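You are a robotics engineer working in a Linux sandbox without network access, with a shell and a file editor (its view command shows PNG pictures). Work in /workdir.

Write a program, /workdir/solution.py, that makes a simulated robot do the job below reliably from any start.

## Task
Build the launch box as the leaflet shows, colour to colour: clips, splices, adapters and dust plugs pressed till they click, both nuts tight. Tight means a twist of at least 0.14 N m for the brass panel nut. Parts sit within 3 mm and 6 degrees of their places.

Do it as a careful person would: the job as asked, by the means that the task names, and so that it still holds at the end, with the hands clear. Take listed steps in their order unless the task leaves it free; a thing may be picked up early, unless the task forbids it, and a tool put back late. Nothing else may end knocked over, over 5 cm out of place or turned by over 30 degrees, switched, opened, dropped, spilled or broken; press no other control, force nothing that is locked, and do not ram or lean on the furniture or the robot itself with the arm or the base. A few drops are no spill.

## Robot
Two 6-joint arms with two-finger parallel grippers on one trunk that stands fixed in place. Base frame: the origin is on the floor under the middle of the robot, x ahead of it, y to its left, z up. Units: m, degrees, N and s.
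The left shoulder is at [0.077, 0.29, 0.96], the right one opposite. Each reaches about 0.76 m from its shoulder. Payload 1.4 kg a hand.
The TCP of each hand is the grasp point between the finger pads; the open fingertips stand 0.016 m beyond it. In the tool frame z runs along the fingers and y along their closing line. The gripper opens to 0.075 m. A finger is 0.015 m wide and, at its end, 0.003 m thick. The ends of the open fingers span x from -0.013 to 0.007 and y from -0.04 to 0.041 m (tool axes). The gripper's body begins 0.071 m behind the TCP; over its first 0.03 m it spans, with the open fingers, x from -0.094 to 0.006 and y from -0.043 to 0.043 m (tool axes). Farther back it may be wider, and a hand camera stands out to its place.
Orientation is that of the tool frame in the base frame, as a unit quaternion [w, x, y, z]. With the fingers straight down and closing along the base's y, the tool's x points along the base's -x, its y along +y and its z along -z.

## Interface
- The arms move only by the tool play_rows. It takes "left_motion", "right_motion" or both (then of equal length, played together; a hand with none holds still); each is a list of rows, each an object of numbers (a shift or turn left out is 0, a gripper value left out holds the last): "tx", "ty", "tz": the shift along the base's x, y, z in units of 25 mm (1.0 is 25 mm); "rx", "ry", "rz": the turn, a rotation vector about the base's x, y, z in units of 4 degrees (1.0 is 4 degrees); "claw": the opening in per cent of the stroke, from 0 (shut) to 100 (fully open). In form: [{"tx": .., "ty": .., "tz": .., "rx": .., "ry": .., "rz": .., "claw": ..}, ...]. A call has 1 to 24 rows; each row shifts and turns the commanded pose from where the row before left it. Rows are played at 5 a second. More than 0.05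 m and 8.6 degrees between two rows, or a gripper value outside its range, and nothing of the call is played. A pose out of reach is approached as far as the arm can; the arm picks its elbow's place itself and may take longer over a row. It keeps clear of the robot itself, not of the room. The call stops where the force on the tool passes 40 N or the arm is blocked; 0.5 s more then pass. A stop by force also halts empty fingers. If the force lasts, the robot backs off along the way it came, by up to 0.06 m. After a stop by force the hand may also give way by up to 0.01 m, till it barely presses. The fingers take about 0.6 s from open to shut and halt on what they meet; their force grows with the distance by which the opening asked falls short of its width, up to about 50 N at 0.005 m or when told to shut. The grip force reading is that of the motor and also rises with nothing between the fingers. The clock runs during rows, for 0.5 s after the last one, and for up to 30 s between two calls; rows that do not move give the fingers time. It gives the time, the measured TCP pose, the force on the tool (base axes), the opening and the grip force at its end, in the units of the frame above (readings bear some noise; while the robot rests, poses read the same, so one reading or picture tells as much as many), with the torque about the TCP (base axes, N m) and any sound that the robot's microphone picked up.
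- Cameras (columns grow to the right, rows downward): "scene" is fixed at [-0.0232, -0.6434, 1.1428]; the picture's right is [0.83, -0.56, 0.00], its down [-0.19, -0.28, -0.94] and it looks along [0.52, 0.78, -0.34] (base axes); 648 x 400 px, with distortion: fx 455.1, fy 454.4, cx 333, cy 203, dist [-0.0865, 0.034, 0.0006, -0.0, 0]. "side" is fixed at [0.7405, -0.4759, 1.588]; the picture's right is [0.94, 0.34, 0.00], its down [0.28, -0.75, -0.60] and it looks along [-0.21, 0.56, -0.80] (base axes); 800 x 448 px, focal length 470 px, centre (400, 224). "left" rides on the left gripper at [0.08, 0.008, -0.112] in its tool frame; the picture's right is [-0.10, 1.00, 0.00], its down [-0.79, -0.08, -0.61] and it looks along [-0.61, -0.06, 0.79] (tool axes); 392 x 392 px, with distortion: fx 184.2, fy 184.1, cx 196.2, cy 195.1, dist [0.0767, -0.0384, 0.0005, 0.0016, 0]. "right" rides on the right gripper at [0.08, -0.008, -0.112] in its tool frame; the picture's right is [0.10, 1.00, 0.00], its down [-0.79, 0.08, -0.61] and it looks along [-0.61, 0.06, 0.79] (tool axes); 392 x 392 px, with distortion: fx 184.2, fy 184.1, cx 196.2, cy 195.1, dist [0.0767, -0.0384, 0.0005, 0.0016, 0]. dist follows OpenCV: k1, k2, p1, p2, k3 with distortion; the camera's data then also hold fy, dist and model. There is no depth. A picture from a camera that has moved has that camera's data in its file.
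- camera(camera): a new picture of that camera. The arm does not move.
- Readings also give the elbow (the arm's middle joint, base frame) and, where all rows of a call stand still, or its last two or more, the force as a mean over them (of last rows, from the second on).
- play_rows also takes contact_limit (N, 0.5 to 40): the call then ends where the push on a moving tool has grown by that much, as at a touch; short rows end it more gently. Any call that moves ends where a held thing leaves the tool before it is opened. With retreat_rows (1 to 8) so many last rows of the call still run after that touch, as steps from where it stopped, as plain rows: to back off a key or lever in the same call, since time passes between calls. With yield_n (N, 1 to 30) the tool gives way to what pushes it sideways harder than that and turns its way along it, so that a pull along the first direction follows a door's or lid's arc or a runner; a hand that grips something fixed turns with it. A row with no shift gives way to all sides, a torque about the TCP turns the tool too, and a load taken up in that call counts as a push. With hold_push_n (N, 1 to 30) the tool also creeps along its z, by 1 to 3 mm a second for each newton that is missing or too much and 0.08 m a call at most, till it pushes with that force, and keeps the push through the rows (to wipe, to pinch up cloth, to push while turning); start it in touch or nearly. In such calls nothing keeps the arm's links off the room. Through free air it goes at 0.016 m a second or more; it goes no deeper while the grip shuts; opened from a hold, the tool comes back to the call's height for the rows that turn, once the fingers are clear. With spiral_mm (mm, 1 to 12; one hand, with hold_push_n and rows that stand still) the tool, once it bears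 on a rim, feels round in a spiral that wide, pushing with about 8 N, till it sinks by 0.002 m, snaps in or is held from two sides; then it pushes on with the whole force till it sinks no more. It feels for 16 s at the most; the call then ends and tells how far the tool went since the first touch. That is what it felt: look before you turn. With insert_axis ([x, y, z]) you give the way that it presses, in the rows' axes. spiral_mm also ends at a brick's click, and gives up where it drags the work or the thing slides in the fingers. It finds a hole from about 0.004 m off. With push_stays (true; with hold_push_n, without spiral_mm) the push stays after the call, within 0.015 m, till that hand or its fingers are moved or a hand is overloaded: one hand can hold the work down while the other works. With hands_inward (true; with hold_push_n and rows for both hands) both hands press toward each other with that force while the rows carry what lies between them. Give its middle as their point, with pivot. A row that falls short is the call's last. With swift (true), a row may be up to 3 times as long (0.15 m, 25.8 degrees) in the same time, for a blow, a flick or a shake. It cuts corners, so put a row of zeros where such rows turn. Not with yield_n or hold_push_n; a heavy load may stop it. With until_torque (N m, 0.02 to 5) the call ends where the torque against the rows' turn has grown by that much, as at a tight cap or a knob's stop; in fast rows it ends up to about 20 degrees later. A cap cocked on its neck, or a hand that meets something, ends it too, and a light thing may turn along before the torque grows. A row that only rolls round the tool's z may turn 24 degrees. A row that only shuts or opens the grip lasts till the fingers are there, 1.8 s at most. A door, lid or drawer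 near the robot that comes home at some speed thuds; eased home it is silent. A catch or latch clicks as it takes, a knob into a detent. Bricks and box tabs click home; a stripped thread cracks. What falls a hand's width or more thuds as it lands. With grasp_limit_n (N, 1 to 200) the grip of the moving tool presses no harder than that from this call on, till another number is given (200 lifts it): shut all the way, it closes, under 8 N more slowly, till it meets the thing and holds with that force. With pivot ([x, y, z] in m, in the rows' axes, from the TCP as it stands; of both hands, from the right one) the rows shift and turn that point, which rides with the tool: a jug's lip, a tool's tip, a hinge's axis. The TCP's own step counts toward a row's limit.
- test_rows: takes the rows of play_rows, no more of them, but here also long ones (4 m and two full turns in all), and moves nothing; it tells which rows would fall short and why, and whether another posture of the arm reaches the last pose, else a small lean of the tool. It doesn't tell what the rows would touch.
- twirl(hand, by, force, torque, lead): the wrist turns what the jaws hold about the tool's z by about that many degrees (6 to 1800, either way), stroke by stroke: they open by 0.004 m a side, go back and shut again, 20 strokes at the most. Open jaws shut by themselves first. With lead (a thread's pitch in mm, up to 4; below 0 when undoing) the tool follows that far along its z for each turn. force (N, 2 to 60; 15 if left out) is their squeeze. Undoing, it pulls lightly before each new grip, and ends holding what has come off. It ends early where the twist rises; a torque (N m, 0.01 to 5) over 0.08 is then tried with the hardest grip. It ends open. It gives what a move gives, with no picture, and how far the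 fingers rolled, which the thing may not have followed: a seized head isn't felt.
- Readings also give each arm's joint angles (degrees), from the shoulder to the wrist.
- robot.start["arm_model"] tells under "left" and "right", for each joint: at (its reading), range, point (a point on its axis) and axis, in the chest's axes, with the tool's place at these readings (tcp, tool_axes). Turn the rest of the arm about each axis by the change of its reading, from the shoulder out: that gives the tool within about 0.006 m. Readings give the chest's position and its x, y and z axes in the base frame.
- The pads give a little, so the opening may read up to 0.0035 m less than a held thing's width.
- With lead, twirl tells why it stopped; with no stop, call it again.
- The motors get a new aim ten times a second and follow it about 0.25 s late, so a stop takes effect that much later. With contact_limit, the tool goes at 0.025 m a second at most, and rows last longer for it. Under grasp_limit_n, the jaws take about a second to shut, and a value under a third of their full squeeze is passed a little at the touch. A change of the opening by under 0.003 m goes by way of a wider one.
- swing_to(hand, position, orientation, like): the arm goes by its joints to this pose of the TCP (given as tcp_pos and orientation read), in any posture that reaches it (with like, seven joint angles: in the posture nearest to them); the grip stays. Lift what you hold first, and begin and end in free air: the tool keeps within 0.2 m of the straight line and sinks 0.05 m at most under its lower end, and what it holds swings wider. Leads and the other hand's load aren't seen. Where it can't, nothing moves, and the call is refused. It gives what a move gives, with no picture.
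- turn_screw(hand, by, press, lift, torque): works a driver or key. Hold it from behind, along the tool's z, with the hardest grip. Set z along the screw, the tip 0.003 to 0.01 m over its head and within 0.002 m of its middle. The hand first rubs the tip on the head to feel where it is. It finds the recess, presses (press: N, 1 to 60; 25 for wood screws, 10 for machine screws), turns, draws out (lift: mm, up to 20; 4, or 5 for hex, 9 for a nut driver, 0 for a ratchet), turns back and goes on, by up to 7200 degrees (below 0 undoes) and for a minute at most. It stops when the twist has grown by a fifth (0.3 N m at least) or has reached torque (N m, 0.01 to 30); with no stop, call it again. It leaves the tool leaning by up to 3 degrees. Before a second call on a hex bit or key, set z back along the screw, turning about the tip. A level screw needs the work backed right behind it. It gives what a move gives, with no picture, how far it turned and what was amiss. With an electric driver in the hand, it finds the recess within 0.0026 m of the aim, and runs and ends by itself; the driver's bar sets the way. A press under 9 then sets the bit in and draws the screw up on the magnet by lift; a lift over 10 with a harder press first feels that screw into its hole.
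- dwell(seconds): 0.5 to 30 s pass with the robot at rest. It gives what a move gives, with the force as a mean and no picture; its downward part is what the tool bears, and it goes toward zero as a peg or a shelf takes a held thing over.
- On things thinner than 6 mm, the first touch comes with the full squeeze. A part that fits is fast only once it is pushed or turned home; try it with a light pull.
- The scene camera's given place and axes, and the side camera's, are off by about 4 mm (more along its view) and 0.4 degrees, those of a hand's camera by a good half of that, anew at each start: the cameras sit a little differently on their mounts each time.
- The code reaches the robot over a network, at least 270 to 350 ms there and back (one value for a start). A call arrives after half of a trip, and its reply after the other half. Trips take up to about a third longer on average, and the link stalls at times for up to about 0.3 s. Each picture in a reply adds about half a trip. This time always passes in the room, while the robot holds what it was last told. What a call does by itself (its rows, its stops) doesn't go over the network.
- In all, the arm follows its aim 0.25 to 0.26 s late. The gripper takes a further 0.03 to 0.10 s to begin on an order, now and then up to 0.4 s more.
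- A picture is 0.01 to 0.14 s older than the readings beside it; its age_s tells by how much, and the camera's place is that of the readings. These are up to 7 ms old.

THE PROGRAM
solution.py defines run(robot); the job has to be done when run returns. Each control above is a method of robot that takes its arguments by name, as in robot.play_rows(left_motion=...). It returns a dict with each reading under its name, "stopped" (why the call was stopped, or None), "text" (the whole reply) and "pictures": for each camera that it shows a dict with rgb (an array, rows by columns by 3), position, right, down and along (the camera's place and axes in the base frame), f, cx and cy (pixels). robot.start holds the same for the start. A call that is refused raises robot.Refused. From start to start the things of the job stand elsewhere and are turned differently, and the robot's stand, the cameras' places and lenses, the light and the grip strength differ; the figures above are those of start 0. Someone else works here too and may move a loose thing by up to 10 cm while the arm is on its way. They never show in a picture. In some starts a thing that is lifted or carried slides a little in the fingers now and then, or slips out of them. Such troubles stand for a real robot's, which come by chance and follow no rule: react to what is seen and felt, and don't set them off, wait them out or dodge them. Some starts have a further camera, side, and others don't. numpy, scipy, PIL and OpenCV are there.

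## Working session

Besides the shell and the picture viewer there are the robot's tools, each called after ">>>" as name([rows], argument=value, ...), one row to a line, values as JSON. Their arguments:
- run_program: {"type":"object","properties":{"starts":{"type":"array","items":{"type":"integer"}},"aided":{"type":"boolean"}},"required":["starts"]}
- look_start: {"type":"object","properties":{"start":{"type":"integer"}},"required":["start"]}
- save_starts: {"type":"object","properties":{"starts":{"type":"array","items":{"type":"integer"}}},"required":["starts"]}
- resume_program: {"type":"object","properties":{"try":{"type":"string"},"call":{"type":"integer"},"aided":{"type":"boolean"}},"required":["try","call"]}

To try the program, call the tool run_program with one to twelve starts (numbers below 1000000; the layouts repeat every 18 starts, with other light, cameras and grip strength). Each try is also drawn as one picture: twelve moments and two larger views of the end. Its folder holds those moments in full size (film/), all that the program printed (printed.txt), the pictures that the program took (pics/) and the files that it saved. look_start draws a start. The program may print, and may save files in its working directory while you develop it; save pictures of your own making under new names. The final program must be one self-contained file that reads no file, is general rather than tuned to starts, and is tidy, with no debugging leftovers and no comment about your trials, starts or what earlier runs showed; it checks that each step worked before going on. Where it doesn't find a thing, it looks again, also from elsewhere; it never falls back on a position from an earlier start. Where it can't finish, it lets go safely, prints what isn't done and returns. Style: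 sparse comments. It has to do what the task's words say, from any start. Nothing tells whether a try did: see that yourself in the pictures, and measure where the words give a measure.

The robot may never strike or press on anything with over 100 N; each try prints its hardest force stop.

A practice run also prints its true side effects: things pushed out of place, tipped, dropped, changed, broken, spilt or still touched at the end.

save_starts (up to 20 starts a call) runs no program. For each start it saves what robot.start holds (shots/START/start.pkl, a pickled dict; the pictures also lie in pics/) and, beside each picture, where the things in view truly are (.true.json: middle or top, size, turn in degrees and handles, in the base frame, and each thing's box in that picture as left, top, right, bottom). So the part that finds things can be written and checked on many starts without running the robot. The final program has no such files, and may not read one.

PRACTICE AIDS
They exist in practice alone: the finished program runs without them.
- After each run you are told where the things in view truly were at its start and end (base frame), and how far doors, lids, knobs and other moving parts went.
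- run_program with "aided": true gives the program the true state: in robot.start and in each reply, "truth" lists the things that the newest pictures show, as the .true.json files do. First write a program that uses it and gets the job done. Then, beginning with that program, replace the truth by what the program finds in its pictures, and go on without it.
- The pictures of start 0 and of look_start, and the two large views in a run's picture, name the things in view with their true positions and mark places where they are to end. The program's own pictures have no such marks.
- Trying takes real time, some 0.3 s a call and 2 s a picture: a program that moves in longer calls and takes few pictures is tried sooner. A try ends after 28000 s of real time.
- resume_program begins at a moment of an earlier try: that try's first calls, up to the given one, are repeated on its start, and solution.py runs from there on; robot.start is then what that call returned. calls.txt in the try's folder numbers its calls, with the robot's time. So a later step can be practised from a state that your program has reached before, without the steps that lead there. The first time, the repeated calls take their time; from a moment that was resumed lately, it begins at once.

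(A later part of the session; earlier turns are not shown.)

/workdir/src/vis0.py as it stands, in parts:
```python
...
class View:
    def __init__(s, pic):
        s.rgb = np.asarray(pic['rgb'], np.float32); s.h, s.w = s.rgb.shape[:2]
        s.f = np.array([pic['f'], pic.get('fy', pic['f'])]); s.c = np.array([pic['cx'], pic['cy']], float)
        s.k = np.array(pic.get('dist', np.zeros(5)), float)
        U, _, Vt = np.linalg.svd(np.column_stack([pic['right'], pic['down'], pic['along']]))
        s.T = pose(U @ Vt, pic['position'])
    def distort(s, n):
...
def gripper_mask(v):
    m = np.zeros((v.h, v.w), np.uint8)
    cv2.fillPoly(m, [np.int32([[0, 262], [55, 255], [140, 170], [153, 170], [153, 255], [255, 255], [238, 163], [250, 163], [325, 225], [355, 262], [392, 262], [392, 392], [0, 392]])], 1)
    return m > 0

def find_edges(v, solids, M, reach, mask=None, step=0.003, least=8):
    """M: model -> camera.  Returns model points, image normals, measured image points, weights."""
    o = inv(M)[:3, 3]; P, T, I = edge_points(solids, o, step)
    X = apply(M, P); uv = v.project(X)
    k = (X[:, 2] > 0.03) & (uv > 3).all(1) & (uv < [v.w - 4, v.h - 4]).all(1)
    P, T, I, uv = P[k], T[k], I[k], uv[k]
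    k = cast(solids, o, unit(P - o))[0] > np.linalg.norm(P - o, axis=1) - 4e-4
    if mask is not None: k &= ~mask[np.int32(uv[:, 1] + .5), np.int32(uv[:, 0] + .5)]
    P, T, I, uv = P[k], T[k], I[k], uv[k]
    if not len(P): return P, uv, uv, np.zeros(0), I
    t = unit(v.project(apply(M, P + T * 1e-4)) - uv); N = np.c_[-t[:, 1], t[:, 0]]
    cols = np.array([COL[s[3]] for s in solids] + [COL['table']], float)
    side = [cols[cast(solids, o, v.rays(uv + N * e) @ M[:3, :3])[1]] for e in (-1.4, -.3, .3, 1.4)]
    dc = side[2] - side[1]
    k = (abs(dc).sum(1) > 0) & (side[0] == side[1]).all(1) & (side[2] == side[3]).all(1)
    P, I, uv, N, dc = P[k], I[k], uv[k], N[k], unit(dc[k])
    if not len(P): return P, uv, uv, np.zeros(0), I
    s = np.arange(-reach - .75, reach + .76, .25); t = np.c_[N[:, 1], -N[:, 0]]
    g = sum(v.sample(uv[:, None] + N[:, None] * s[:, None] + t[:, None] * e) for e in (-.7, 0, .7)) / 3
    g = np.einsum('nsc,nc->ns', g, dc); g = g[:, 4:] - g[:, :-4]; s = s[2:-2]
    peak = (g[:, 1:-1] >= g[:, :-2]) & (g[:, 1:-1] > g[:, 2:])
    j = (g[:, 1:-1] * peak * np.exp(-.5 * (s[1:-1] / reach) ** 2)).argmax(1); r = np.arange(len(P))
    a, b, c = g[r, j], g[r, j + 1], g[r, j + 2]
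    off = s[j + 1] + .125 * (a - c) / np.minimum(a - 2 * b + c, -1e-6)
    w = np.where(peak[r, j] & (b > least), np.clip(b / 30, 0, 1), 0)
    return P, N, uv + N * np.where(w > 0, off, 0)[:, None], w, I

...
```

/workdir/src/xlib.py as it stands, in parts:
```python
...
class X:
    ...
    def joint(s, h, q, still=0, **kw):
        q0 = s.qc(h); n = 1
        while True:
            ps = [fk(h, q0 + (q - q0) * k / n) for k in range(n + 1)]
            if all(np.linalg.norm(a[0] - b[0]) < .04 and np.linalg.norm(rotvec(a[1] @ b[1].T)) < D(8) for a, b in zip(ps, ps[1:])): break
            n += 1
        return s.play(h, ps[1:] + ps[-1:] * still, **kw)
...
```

View /workdir/tmp/a.png

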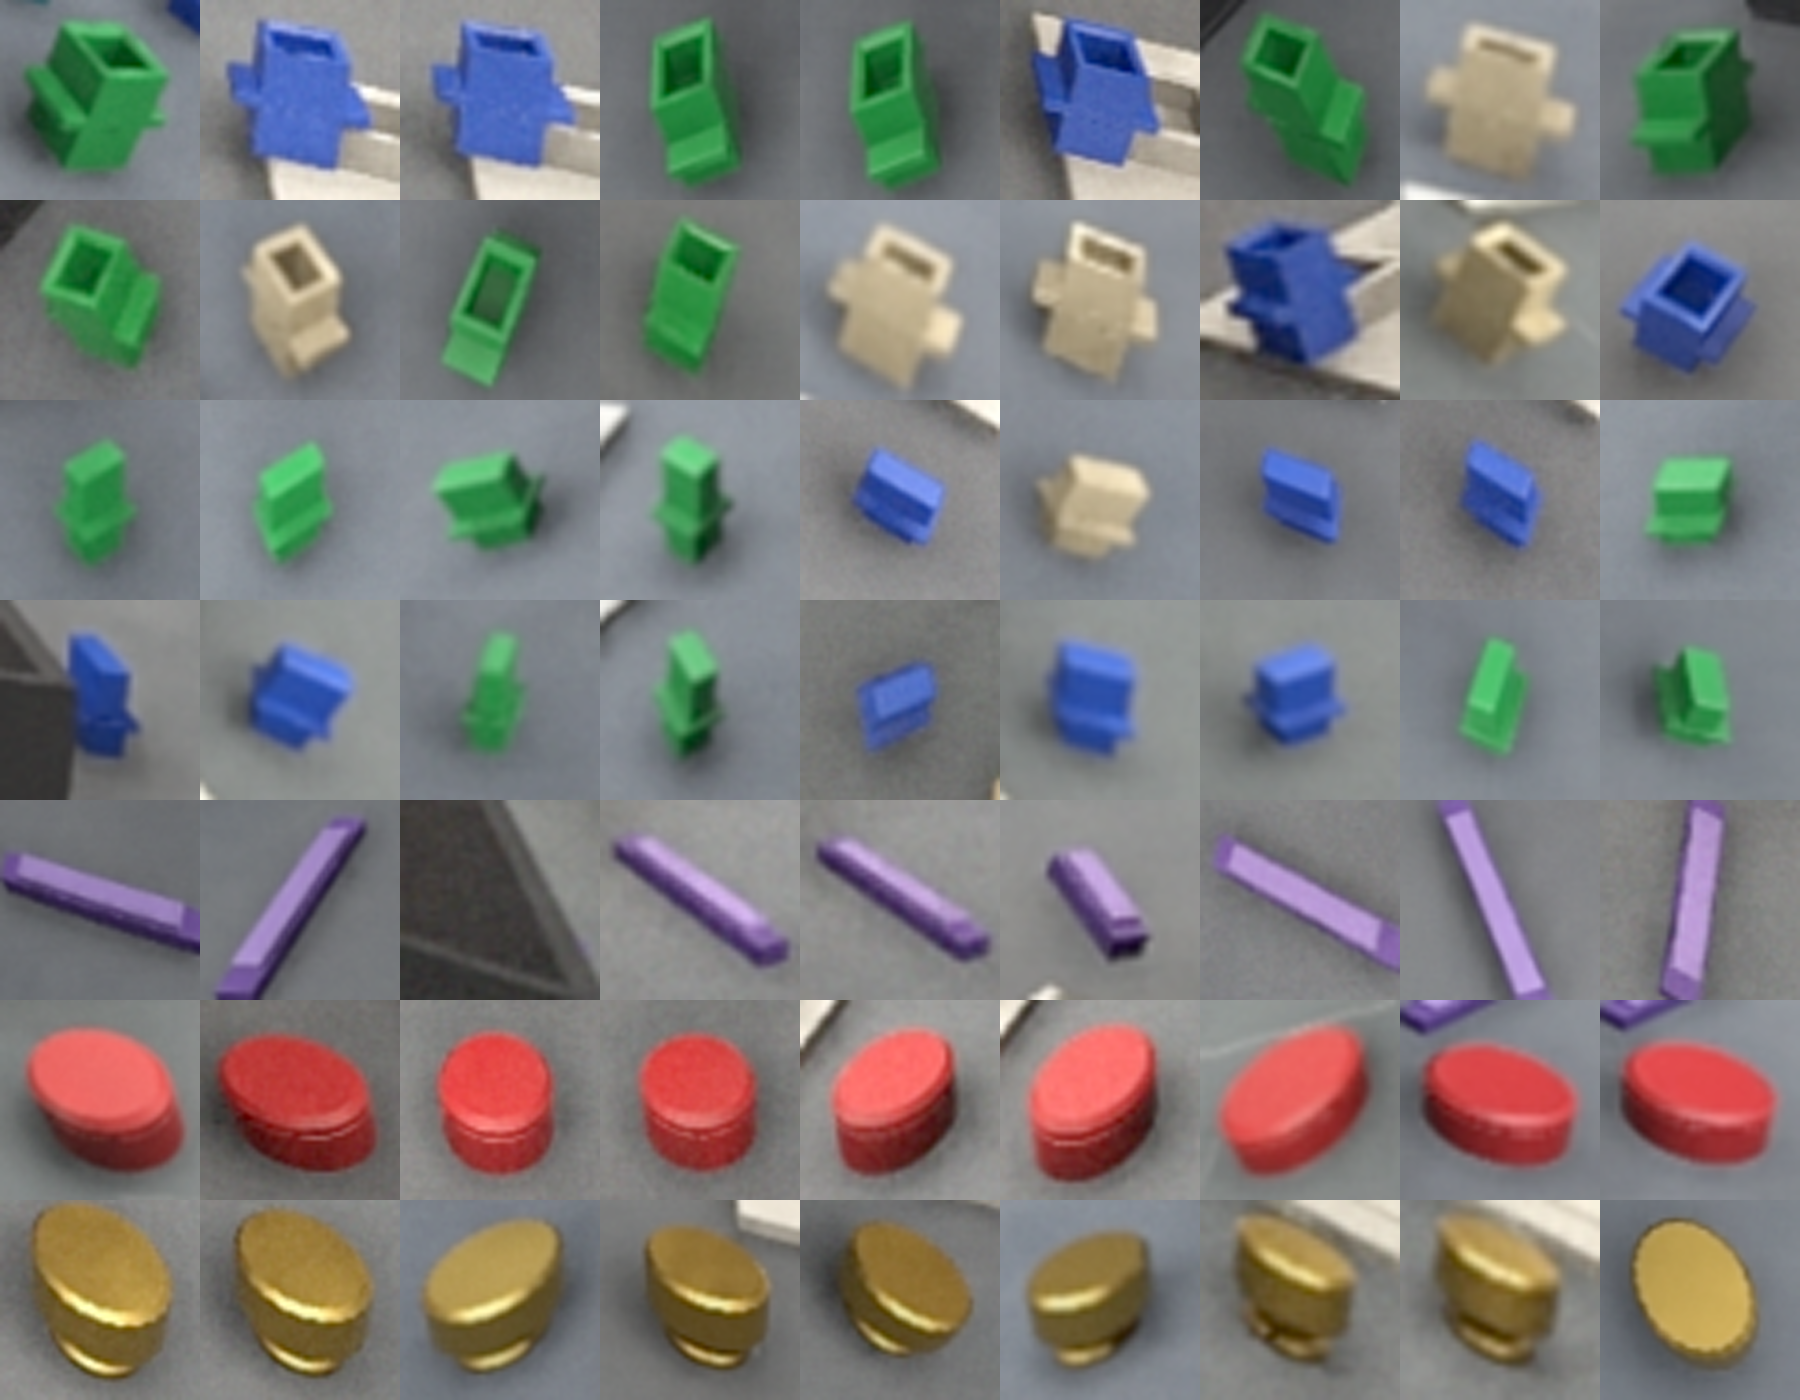

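```bash
cd /workdir; cat > src/a_geom.py <<'E'
"""Builds the launch box: spools, hub clips, splices, panel, nuts, adapters, dust plugs.

The arms calibrate themselves on the case, bring it within upright reach and then fit each part
with an upright hand, aimed by what the hand camera sees of both the part and its seat.
"""
import itertools

import cv2
import numpy as np
from scipy.spatial.transform import Rotation

rad = np.radians
norm = np.linalg.norm
MM = 1e-3
UP = np.array([0.0, 0.0, 1.0])
TABLE = 0.74
SIGN = {'left': -1, 'right': 1}


# ---------------------------------------------------------------- geometry

def rot_x(a):
    c, s = np.cos(a), np.sin(a)
    return np.array([[1, 0, 0], [0, c, -s], [0, s, c]])


def rot_y(a):
    c, s = np.cos(a), np.sin(a)
    return np.array([[c, 0, s], [0, 1, 0], [-s, 0, c]])


def rot_z(a):
    c, s = np.cos(a), np.sin(a)
    return np.array([[c, -s, 0], [s, c, 0], [0, 0, 1]])


def rot(v):
    return cv2.Rodrigues(np.array(v, float))[0]


def rotvec(R):
    return Rotation.from_matrix(R).as_rotvec()


def unit(v):
    return v / (norm(v, axis=-1, keepdims=True) + 1e-12)


def wrap(a, period=2 * np.pi):
    return (a + period / 2) % period - period / 2


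def pose(R=None, p=(0, 0, 0)):
    T = np.eye(4)
    T[:3, 3] = p
    if R is not None:
        T[:3, :3] = R
    return T


def flat(x, y, yaw, z=TABLE):
    return pose(rot_z(yaw), (x, y, z))


def inv(T):
    return pose(T[:3, :3].T, -T[:3, :3].T @ T[:3, 3])


def apply(T, X):
    return np.asarray(X) @ T[:3, :3].T + T[:3, 3]


def twist(v):
    return pose(rot(v[3:]), v[:3])


def untwist(T):
    return np.r_[T[:3, 3], rotvec(T[:3, :3])]


def shifted(T, d):
    return pose(T[:3, :3], T[:3, 3] + d)


def turned(T, v, about):
    """T turned by the rotation vector v about a point, both in T's parent frame."""
    return pose(rot(v) @ T[:3, :3], about + rot(v) @ (T[:3, 3] - about))


def yaw_of(T):
    return np.arctan2(T[1, 0], T[0, 0])


def tilt_of(T):
    return np.arccos(np.clip(T[2, 2], -1, 1))


def aligning(a, b):
    """The least rotation vector that takes direction a to b."""
    c = np.cross(a, b)
    return unit(c) * np.arctan2(norm(c), np.dot(a, b))


def jacobian(f, x, step):
    y = f(x)
    return y, np.column_stack([(f(x + e * step) - y) / step for e in np.eye(len(x))])


# ---------------------------------------------------------------- kinematics

TOOL = np.array([0.044, 0.0, 0.1663])
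UPPER, FORE, FORE_RISE, WRIST = 0.264, 0.245, 0.06, 0.0739
Q_LOW, Q_HIGH = rad([-110, -40, 19, -88, -88, -118]), rad([110, 118, 170, 88, 88, 118])


def shoulder(side):
    return np.array([0.06, -0.3 * SIGN[side], 0.96])


def chain(side, q):
    """Points on the joint axes, the axes, and the tool's pose."""
    A = rot_z(q[0])
    p0 = shoulder(side)
    p1 = p0 + 0.02 * A[:, 0]
    p2 = p1 + A @ rot_y(q[1]) @ [0, 0, UPPER]
    p3 = p2 + A @ rot_y(q[1] + q[2]) @ [-FORE_RISE, 0, FORE]
    L = A @ rot_y(q[1] + q[2] + q[3])
    p4 = p3 + WRIST * L[:, 2]
    R = L @ rot_x(q[4]) @ rot_z(q[5])
    axes = np.array([UP, A[:, 1], A[:, 1], A[:, 1], L[:, 0], R[:, 2]])
    return np.array([p0, p1, p2, p3, p4, p4]), axes, pose(R, p4 + R @ TOOL)


def forward(side, q):
    return chain(side, q)[2]


def inverse(side, T):
    R = T[:3, :3]
    w = T[:3, 3] - R @ TOOL - shoulder(side)
    q1 = np.arctan2(w[1], w[0])
    M = rot_z(-q1) @ R
    q5 = -np.arcsin(np.clip(M[1, 2], -1, 1))
    pitch = np.arctan2(M[0, 2], M[2, 2]) % (2 * np.pi)
    q6 = yaw_of((rot_y(pitch) @ rot_x(q5)).T @ M)
    r = np.hypot(w[0], w[1]) - 0.02 - WRIST * np.sin(pitch)
    u = w[2] - WRIST * np.cos(pitch)
    fore = np.hypot(FORE, FORE_RISE)
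    c = (r * r + u * u - UPPER ** 2 - fore ** 2) / (2 * UPPER * fore)
    if abs(c) > 1:
        return None
    bend = np.arccos(c)
    q2 = np.arctan2(r, u) - np.arctan2(fore * np.sin(bend), UPPER + fore * c)
    q3 = bend + np.arctan2(FORE_RISE, FORE)
    return np.array([q1, q2, q3, pitch - q2 - q3, q5, q6])


def slack(q):
    """Degrees to the nearest joint limit."""
    return -90.0 if q is None else np.degrees(min((q - Q_LOW).min(), (Q_HIGH - q).min()))


def tool_jacobian(side, q):
    points, axes, T = chain(side, q)
    return np.vstack([np.cross(axes, T[:3, 3] - points).T, axes.T])


def gravity(side, q):
    """Rough torque of the arm's weight on each joint."""
    p, axes, T = chain(side, q)
    centres = np.array([p[0], (p[1] + p[2]) / 2, (p[2] + p[3]) / 2, (p[3] + p[4]) / 2,
                        p[4] + 0.03 * T[:3, 2], p[4] + 0.085 * T[:3, 2]])
    mass = np.array([0, 1.47, 0.98, 0.47, 0.4, 0.7])
    arm = np.cumsum((mass[:, None] * centres)[::-1], 0)[::-1] - np.cumsum(mass[::-1])[::-1, None] * p
    return 9.81 * (axes[:, 1] * arm[:, 0] - axes[:, 0] * arm[:, 1])


def downward(yaw, pitch=0.0):
    """Fingers down, camera behind them as seen along yaw; pitch swings the fingertips ahead."""
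    return rot_z(yaw) @ rot_y(-pitch) @ np.diag([-1.0, 1.0, -1.0])


E
cat > src/b_vision.py <<'E'
# ---------------------------------------------------------------- models (sizes in mm)

def box(x, y, z0, z1, dx, dy, colour=''):
    return False, np.array([x, y, (z0 + z1) / 2]) * MM, np.array([dx, dy, z1 - z0]) * MM / 2, colour


def disc(x, y, z0, z1, d, colour=''):
    return (True,) + box(x, y, z0, z1, d, d, colour)[1:]


RGB = dict(table=(95, 98, 104), black=(35, 35, 37), alu=(185, 185, 188), white=(190, 188, 182),
           steel=(150, 150, 155), hole=(60, 60, 64), shade=(70, 68, 64), yellow=(215, 165, 20),
           orange=(215, 80, 25), red=(180, 35, 35), purple=(120, 80, 170), brass=(170, 130, 40),
           blue=(30, 55, 185), green=(40, 130, 55), beige=(200, 170, 115), teal=(45, 155, 165))
HUBS = {'yellow': (-46, 24), 'orange': (46, 24)}
CRADLES = ((-36, -36), (36, -36))
STUDS = ((-88, -14), (88, -14))
PORTS = {'blue': (-54, -38), 'green': (-18, -38), 'beige': (18, -38), 'teal': (54, -38)}
RIM = 54.5
PLATE = 2.0


def case_solids():
    s = [box(0, 0, 0, 3, 206, 136, 'black'), box(0, -68, 16.5, 39.4, 110.6, 0.05, 'yellow')]
    for e in (-1, 1):
        s += [box(0, e * 66.5, 0, RIM, 206, 3, 'black'), box(e * 101.5, 0, 0, RIM, 3, 136, 'black')]
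    for colour, (x, y) in HUBS.items():
        s += [disc(x, y, 3, 3.3, 40.3, colour), disc(x, y, 3, 27.2, 14.4, colour), disc(x, y, 3, 38.3, 5, 'steel')]
    for x, y in STUDS:
        s += [box(np.sign(x) * 90, y, 0, 47, 20, 20, 'black'), disc(x, y, 47, 58, 5, 'steel')]
    for (x0, y), e in itertools.product(CRADLES, (-1, 1)):
        x = x0 + 16.7 * e
        for bx, by, top, dx, dy in ((x, y, 14.2, 11.7, 13.3), (x + 4.6 * e, y, 18.1, 2.5, 13.3),
                                    (x, y - 5.45, 19.5, 11.7, 2.5), (x, y + 5.45, 19.5, 11.7, 2.5)):
            s += [box(bx, by, 3, top, dx, dy, 'shade'), box(bx, by, top, top + 0.02, dx, dy, 'white')]
    return s


def panel_solids():
    top, paint = PLATE, PLATE + 0.02
    s = [box(0, 0, 0, top, 198, 128, 'alu'), box(0, 14, 20, 26.5, 65, 13.3, 'black')]
    for colour, (x, y) in PORTS.items():
        s += [box(x, y, top, paint, 14, 11.6, 'hole')]
        s += [box(x, y + 11 * e, top, paint, 28, 6, colour) for e in (-1, 1)]
    for x, y in STUDS:
        s += [disc(x, y, top, paint, 7.2, 'hole'), disc(np.sign(x) * 26, 14, top, 20, 7.6, 'black')]
    return s


def moved(solids, dx, dy, dz, colour=None):
    return [(r, c + np.array([dx, dy, dz]) * MM, h, colour or k) for r, c, h, k in solids]


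# Slabs from the foot up; 'dark' and 'light' mark a hole's mouth and the splice's cap.
SHAPES = {
    'spool': [disc(0, 0, 0, 2, 56), disc(0, 0, 2, 24, 50, 'none'), disc(0, 0, 24, 26, 56),
              disc(0, 0, 26, 26.02, 16, 'none')],
    'clip': [disc(0, 0, 0, 12, 24)],
    'splice': [box(0, 0, 0, 4.5, 38, 6), box(0, 0, 4.5, 7, 30, 5, 'light')],
    'nut': [disc(0, 0, 0, 2, 15), disc(0, 0, 2, 7, 12), disc(0, 0, 7, 18, 22)],
    'adapter': [box(0, 0, 0, 11, 13.4, 11), box(0, 0, 11, 13, 22, 11), box(0, 0, 13, 26, 13.4, 11),
                box(0, 0, 26, 26.02, 10, 7.6, 'dark')],
    'plug': [box(0, 0, 0, 8, 9.5, 7), box(0, 0, 8, 10, 13, 11), box(0, 0, 10, 21, 11, 6)],
}


class Model:
    """Upright boxes and cylinders in one frame, for ray casting and edge fitting."""

    def __init__(self, solids, backdrop='table'):
        self.solids = solids
        self.round = np.array([s[0] for s in solids])
        self.mid = np.array([s[1] for s in solids])
        self.half = np.array([s[2] for s in solids])
        self.rgb = np.array([RGB[s[3]] for s in solids] + [RGB[backdrop]], float)
        self.fixed = self.fixed_edges()

    @staticmethod
    def along(a, b):
        n = int(np.clip(norm(b - a) / 0.0025, 2, 30))
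        return np.c_[a + (b - a) * (np.arange(n)[:, None] + 1) / (n + 1), np.tile(unit(b - a), (n, 1))]

    def fixed_edges(self):
        out = []
        for is_round, c, h, _ in self.solids:
            ends = [(1,) if v < 1e-4 else (-1, 1) for v in h]
            if is_round:
                a = np.linspace(0, 2 * np.pi, int(np.clip(2500 * h[0], 10, 40)), endpoint=False)
                ring = np.c_[np.cos(a), np.sin(a), 0 * a]
                out += [np.c_[c + h[0] * ring + e * h[2] * UP, np.cross(UP, ring)] for e in ends[2]]
                continue
            for i in np.flatnonzero(h >= MM):
                j, k = (i + 1) % 3, (i + 2) % 3
                E = np.diag(h)
                for m in (c + a * E[j] + b * E[k] for a in ends[j] for b in ends[k]):
                    out.append(self.along(m - E[i], m + E[i]))
        return np.vstack(out)

    def edges(self, eye):
        """Points on the edges with their tangents."""
        out = [self.fixed]
        for c, h in zip(self.mid[self.round], self.half[self.round]):
            e = (eye - c)[:2]
            if h[2] > MM and norm(e) > h[0]:
                for a in np.arctan2(e[1], e[0]) + np.array([-1, 1]) * np.arccos(h[0] / norm(e)):
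                    m = c + h[0] * np.array([np.cos(a), np.sin(a), 0])
                    out.append(self.along(m - h[2] * UP, m + h[2] * UP))
        out = np.vstack(out)
        return out[:, :3], out[:, 3:]

    def cast(self, eye, rays):
        """Distance to and index of the first solid on each ray (-1: none)."""
        rel = self.mid - eye
        i, k = np.nonzero((rel ** 2).sum(1) - (rays @ rel.T) ** 2 < (self.half ** 2).sum(1))
        d, c, h = np.where(abs(rays[i]) < 1e-9, 1e-9, rays[i]), rel[k], self.half[k]
        near, far = (c - np.sign(d) * h) / d, (c + np.sign(d) * h) / d
        r = self.round[k]
        a, b = (d[r, :2] ** 2).sum(1), (d[r, :2] * c[r, :2]).sum(1)
        q = b * b - a * ((c[r, :2] ** 2).sum(1) - h[r, 0] ** 2)
        root = np.sqrt(np.maximum(q, 0))
        near[r, :2] = np.where(q > 0, (b - root) / a, np.inf)[:, None]
        far[r, :2] = ((b + root) / a)[:, None]
        t = near.max(1)
        hit = np.flatnonzero((t < far.min(1)) & (t > 0))
        hit = hit[np.argsort(-t[hit])]
        dist, index = np.full(len(rays), np.inf), np.full(len(rays), -1)
        dist[i[hit]], index[i[hit]] = t[hit], k[hit]
        return dist, index


# ---------------------------------------------------------------- pictures

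class View:
    """One picture. T is the camera's pose; hidden marks the pixels that the hand covers."""

    def __init__(self, pic):
        self.rgb = np.asarray(pic['rgb'], np.float32)[..., :3]
        self.size = np.array(self.rgb.shape[1::-1])
        self.f = np.array([pic['f'], pic.get('fy') or pic['f']], float)
        self.c = np.array([pic['cx'], pic['cy']], float)
        self.k = np.zeros(5) if pic.get('dist') is None else np.array(pic['dist'], float)
        U, _, Vt = np.linalg.svd(np.column_stack([pic['right'], pic['down'], pic['along']]))
        self.T = pose(U @ Vt, pic['position'])
        self.hidden = np.zeros(self.rgb.shape[:2], bool)

    def distort(self, n):
        x, y = n[..., 0], n[..., 1]
        r = np.minimum(x * x + y * y, 2.2)
        k1, k2, p1, p2, k3 = self.k
        g = 1 + r * (k1 + r * (k2 + r * k3))
        return np.stack([x * g + 2 * p1 * x * y + p2 * (r + 2 * x * x),
                         y * g + 2 * p2 * x * y + p1 * (r + 2 * y * y)], -1)

    def project(self, X):
        return self.distort(np.clip(X[..., :2] / np.maximum(X[..., 2:], 1e-3), -4, 4)) * self.f + self.c

    def pixel(self, X):
        return self.project(apply(inv(self.T), X))

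    def rays(self, uv):
        d = (np.asarray(uv, float) - self.c) / self.f
        n = d.copy()
        for _ in range(6):
            n += d - self.distort(n)
        return unit(np.concatenate([n, np.ones_like(n[..., :1])], -1))

    def ground(self, uv, z):
        d = self.rays(uv) @ self.T[:3, :3].T
        return self.T[:3, 3] + d * (z - self.T[2, 3]) / np.minimum(d[..., 2:], -1e-3)

    def shows(self, uv, margin=3):
        inside = (uv >= margin).all(-1) & (uv <= self.size - 1 - margin).all(-1)
        ij = np.int32(np.clip(uv + 0.5, 0, self.size - 1))
        return inside & ~self.hidden[ij[..., 1], ij[..., 0]]

    def sample(self, uv):
        uv = uv.astype(np.float32)
        return cv2.remap(self.rgb, uv[..., 0], uv[..., 1], cv2.INTER_CUBIC, borderMode=cv2.BORDER_REPLICATE)

    def covered(self, X, grow=0):
        """Mask of the convex hull of points given in the camera's frame."""
        mask = np.zeros(self.hidden.shape, np.uint8)
        X = X[X[:, 2] > 0.01]
        if len(X) > 2:
            cv2.fillConvexPoly(mask, cv2.convexHull(np.int32(self.project(X) * 8)), 1, shift=3)
        return (cv2.dilate(mask, np.ones((2 * grow + 1,) * 2, np.uint8)) if grow else mask) > 0


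def visible_edges(view, model, M):
    """Edge points of a model at M (in the camera's frame), with image normals and colour steps."""
    eye = inv(M)[:3, 3]
    P, T = model.edges(eye)
    X = apply(M, P)
    keep = (X[:, 2] > 0.03) & view.shows(view.project(X))
    P, T = P[keep], T[keep]
    keep = model.cast(eye, unit(P - eye))[0] > norm(P - eye, axis=1) - 0.4 * MM
    P, T = P[keep], T[keep]
    uv = view.project(apply(M, P))
    N = unit(view.project(apply(M, P + T * 1e-4)) - uv)[:, ::-1] * [-1, 1]
    beside = uv + N * np.array([-1.4, -0.3, 0.3, 1.4])[:, None, None]
    rgb = model.rgb[model.cast(eye, view.rays(beside.reshape(-1, 2)) @ M[:3, :3])[1]].reshape(4, -1, 3)
    keep = (rgb[1] != rgb[2]).any(1) & (rgb[0] == rgb[1]).all(1) & (rgb[2] == rgb[3]).all(1)
    return P[keep], N[keep], unit(rgb[2] - rgb[1])[keep]


def match_edges(view, uv, N, step, reach):
    """The nearest strong colour step along each normal, and a weight for it."""
    s = np.arange(-reach - 0.75, reach + 0.76, 0.25)
    line = uv[:, None] + N[:, None] * s[:, None]
    side = N[:, None, ::-1] * [0.7, -0.7]
    g = np.einsum('nsc,nc->ns', sum(view.sample(line + e * side) for e in (-1, 0, 1)) / 3, step)
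    g, s = g[:, 4:] - g[:, :-4], s[3:-3]
    peak = (g[:, 1:-1] >= g[:, :-2]) & (g[:, 1:-1] > g[:, 2:])
    j = (g[:, 1:-1] * peak * np.exp(-0.5 * (s / reach) ** 2)).argmax(1)
    i = np.arange(len(uv))
    a, b, c = g[i, j], g[i, j + 1], g[i, j + 2]
    good = peak[i, j] & (b > 7)
    offset = np.where(good, s[j] + 0.125 * (a - c) / np.minimum(a - 2 * b + c, -1e-6), 0)
    return uv + N * offset[:, None], good * np.clip(b / 30, 0, 1)


def fit_edges(view, model, M, reaches=(6, 4, 2.5, 2), sigma=(0.01, 0.05)):
    """Refines M. Returns it with the share of edges met and the information on its twist."""
    start, prior = M, np.diag(np.repeat(0.3 / np.array(sigma), 3) ** 2)
    for n, reach in enumerate(reaches):
        if n % 2 == 0 or n == len(reaches) - 1:
            P, N, step = visible_edges(view, model, M)
        if len(P) < 25:
            return M, 0.0, prior
        found, weight = match_edges(view, view.project(apply(M, P)), N, step, reach)
        for _ in range(3):
            r, J = jacobian(lambda v: ((view.project(apply(M @ twist(v), P)) - found) * N).sum(1), np.zeros(6), 1e-5)
            w = weight / (1 + (r / (0.15 * reach)) ** 2)
            H = J.T @ (J * w[:, None])
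            M = M @ twist(-np.linalg.solve(H + prior, J.T @ (w * r) + prior @ untwist(inv(start) @ M)))
    return M, float(np.mean((weight > 0) & (abs(r) < 0.6))), H + prior


# ---------------------------------------------------------------- small parts in pictures

def slab_faces(solid):
    """Faces of a slab: corner points, outward normal, and the shading channels that they feed."""
    is_round, c, h, mark = solid
    if is_round:
        a = np.linspace(0, 2 * np.pi, 20, endpoint=False)
        ring = np.c_[np.cos(a), np.sin(a), 0 * a] * h[0] * 1.008
    else:
        ring = np.array([[1, -1, 0], [1, 1, 0], [-1, 1, 0], [-1, -1, 0]]) * h
    low, high = c + ring - h[2] * UP, c + ring + h[2] * UP
    faces = [(high, UP), (low, -UP)]
    if h[2] > 1e-4:
        faces += [(np.array([low[i - 1], low[i], high[i], high[i - 1]]), unit(ring[i - 1] + ring[i]))
                  for i in range(len(ring))]
    out = []
    for points, n in faces:
        feed = np.r_[n ** 2, 0]
        if mark == 'none':
            feed *= 0
        elif mark == 'dark':
            feed = np.array([0, 0, 0, 1.0])
        elif mark == 'light':
            feed = np.r_[feed[:3] * 0.5, 0.5]
        out.append((points, n, tuple(255.0 * feed)))
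    return out


class Shape:
    """A small part as a stack of slabs, drawn as coverage maps for its differently lit faces."""
    FINE = 5

    def __init__(self, slabs):
        self.slabs = slabs
        self.round = slabs[0][0]
        self.light = any(s[3] == 'light' for s in slabs)
        faces = [(s[1][2], f) for s in slabs for f in slab_faces(s)]
        self.level = np.array([z for z, _ in faces])
        self.span = np.array([s[2][2] for s in slabs for _ in slab_faces(s)])
        self.points = np.vstack([f[0] for _, f in faces])
        self.ends = np.cumsum([0] + [len(f[0]) for _, f in faces])
        self.normals = np.array([f[1] for _, f in faces])
        self.feeds = [f[2] for _, f in faces]
        self.hull = np.unique(self.points.round(6), axis=0)
        self.height = self.hull[:, 2].max()
        self.middle = UP * self.height / 2
        self.radius = norm(self.hull - self.middle, axis=1).max()

    def draw(self, view, M, corner, size):
        eye = inv(M)[:3, 3]
        uv = np.int32(((view.project(apply(M, self.points)) - corner + 0.5) * self.FINE - 0.5) * 16)
        canvas = np.zeros((size[1] * self.FINE, size[0] * self.FINE, 4), np.uint8)
        front = np.flatnonzero(((eye - self.points[self.ends[:-1]]) * self.normals).sum(1) > 0)
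        for i in front[np.argsort((self.span - abs(self.level - eye[2]))[front], kind='stable')]:
            cv2.fillConvexPoly(canvas, uv[self.ends[i]:self.ends[i + 1]], self.feeds[i], shift=4)
        small = cv2.resize(canvas, tuple(int(v) for v in size), interpolation=cv2.INTER_AREA)
        return cv2.GaussianBlur(np.float32(small) / 255, (5, 5), 0.55)


class Patch:
    """The pixels round a part, reduced to how much of the part's colour each one holds."""

    def __init__(self, view, colour, centre, radius, ignore=None):
        self.view = view
        X = apply(inv(view.T), centre)
        uv = view.project(X)
        reach = np.ptp(view.project(X + radius * np.r_[np.eye(3), -np.eye(3)]), axis=0) / 2 + 4
        self.corner = np.int32(np.clip(uv - reach, 0, view.size - 8))
        self.size = np.int32(np.clip(uv + reach + 1, self.corner + 8, view.size)) - self.corner
        window = np.s_[self.corner[1]:self.corner[1] + self.size[1], self.corner[0]:self.corner[0] + self.size[0]]
        rgb = view.rgb[window] / view.white
        own = view.colours[window] == colour
        near = cv2.dilate(np.uint8(own), np.ones((5, 5), np.uint8)) > 0
        foreign = cv2.dilate(np.uint8((view.colours[window] != '') & ~near), np.ones((3, 3), np.uint8)) > 0
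        self.use = ~(view.fingers[window] | foreign & ~own)
        if ignore is not None:
            self.use &= ~ignore[window]
        own &= self.use
        self.count = int(own.sum())
        hue = rgb[own].mean(0) if self.count else np.array(RGB[colour], float)
        tint = rgb @ unit(hue - hue.mean())
        light = rgb.sum(2)
        inner = cv2.erode(np.uint8(own), cv2.getStructuringElement(cv2.MORPH_CROSS, (3, 3))) > 0
        self.inner = inner[self.use]
        self.tint = tint[self.use] / (np.percentile(tint[own], 80) if self.count else 60)
        self.light = light[self.use][self.inner] / (np.percentile(light[own], 80) if self.count else 1)

    def misfit(self, shape, T):
        """Residuals of the part at T, with the brightness of each face left free."""
        A = shape.draw(self.view, inv(self.view.T) @ T, self.corner, self.size)[self.use]
        upward = T[2, :3] ** 2
        expect = np.r_[0.6 + 0.4 * upward, 1.2 if shape.light else 0.4]
        B = np.c_[A, np.ones(len(A))]
        ridge = np.diag([2.0, 2, 2, 2, 100])
        a = np.linalg.solve(B.T @ B + ridge, B.T @ self.tint + ridge @ np.r_[expect, 0])
        a[:4] = np.clip(a[:4], 0.3 * expect, 1.7 * expect)
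        C = A[self.inner]
        b = np.linalg.solve(C.T @ C + np.eye(4), C.T @ self.light + expect)
        if shape.light:
            b[3] = max(b[3], 1.5 * b[:3].mean())
        return np.r_[B @ a - self.tint, 0.8 * (C @ b - self.light)]


def refine(residual, x, step, rounds=6):
    """Gauss-Newton with central differences; returns the parameters and the sum of squares."""
    r = residual(x)
    for _ in range(rounds):
        J = np.column_stack([(residual(x + e) - residual(x - e)) / 2 for e in np.diag(step)])
        d = -np.linalg.solve(J.T @ J + 1e-3 * np.eye(len(x)), J.T @ r)
        d /= max(1.0, abs(d).max() / 8)
        for gain in (1.0, 0.4):
            trial = residual(x + gain * d * step)
            if trial @ trial < r @ r:
                x, r = x + gain * d * step, trial
                break
        else:
            break
        if abs(d).max() < 0.15:
            break
    return x, float(r @ r)


E
cat > tmp/t12.py <<'E'
import pickle,sys,numpy as np,cv2
exec(open('/workdir/src/a_geom.py').read()+open('/workdir/src/b_vision.py').read())
np.set_printoptions(precision=2,suppress=True,linewidth=200)
out=pickle.load(open('cal.pkl','rb')); st={}
from vis0 import gripper_mask
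for s in out:
    L=pickle.load(open(f'/workdir/runs/005_start{s}/log.pkl','rb'))
    for o in out[s]:
        if o['sc']<.65: continue
        l=L[o['i']]; v=View(l['pic']); v.T=o['W']@inv(o['M']); v.hidden=gripper_mask(v)
        g=np.stack(np.meshgrid(np.arange(.37,.72,.01),np.arange(-.4,.55,.01),[.74]),-1).reshape(-1,3); uv=v.pixel(g); k=v.shows(uv)
        g=g[k]; k=(abs(apply(inv(o['W']),g)[:,:2])>[.15,.12]).any(1)
        px=v.sample(uv[v.shows(uv)][k][None])[0]; white=np.median(px/px.mean(1,keepdims=True).clip(1),0); lev=np.median(px.mean(1))
        st.setdefault('table',[]).append(np.r_[white,lev,0,0])
        for t in l['truth']:
            if t['name'] in('launch case','port panel'): continue
            c=np.array(t['centre']); c[2]=t['foot_top_z'][1]-.002
            if 'spool' in t['name']: c[0]+=.017
            if 'adapter' in t['name']: c[2]-=.012
            u=v.pixel(c); X=apply(inv(v.T),c)
            cc=apply(inv(o['W']),np.linspace(c,v.T[:3,3],30))
            if not v.shows(u,8) or X[2]>.3 or X[2]<.05 or ((abs(cc[:,:2])<[.11,.075]).all(1)&(cc[:,2]<.065)).any(): continue
            px=v.rgb[int(u[1])-1:int(u[1])+3,int(u[0])-1:int(u[0])+3].reshape(-1,3)/white
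            ch=px-px.mean(1,keepdims=True); p=px[np.argsort(norm(ch,axis=1))[-8:]].mean(0)
            a=(2*p[0]-p[1]-p[2])/6**.5; b=(p[1]-p[2])/2**.5
            st.setdefault(t['name'].split()[0],[]).append([np.degrees(np.arctan2(b,a)),np.hypot(a,b)/p.mean(),np.hypot(a,b)/lev,p.mean()/lev,1-p.min()/p.max(),0])
for k,v in st.items():
    v=np.array(v); print(k,len(v),*[np.percentile(v[:,i],[3,10,50,90,97]) for i in range(5)])
E
cd tmp; PYTHONPATH=../src python3 t12.py
```

```text
Traceback (most recent call last):
  File "/workdir/tmp/t12.py", line 1, in <module>
    import pickle,sys,numpy as np,cv2
ModuleNotFoundError: No module named 'cv2'
```

```bash
cd /workdir; ls; ls src tmp runs; wc -l src/*.py
```

```text
pics
runs
shots
solution.py
src
start0
tmp
runs:
002_start1
003_start0
004_start0
004_start11
004_start5
005_start0
005_start12
005_start13
005_start17
005_start3
005_start9

src:
a_geom.py
b_vision.py
kin.py
vis0.py
xlib.py

tmp:
a.png
b.png
bundle.py
cal.pkl
casepar.pkl
mont.py
ov.py
show.py
side0.png
side1.png
side2.png
t10.py
t11.py
t12.py
t2.py
t3.py
t4.py
t5.py
t6.py
t7.py
t8.py
t9.py
truth.py
x2.py
x3.py
  182 src/a_geom.py
  360 src/b_vision.py
   19 src/kin.py
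  130 src/vis0.py
   91 src/xlib.py
  782 total
```

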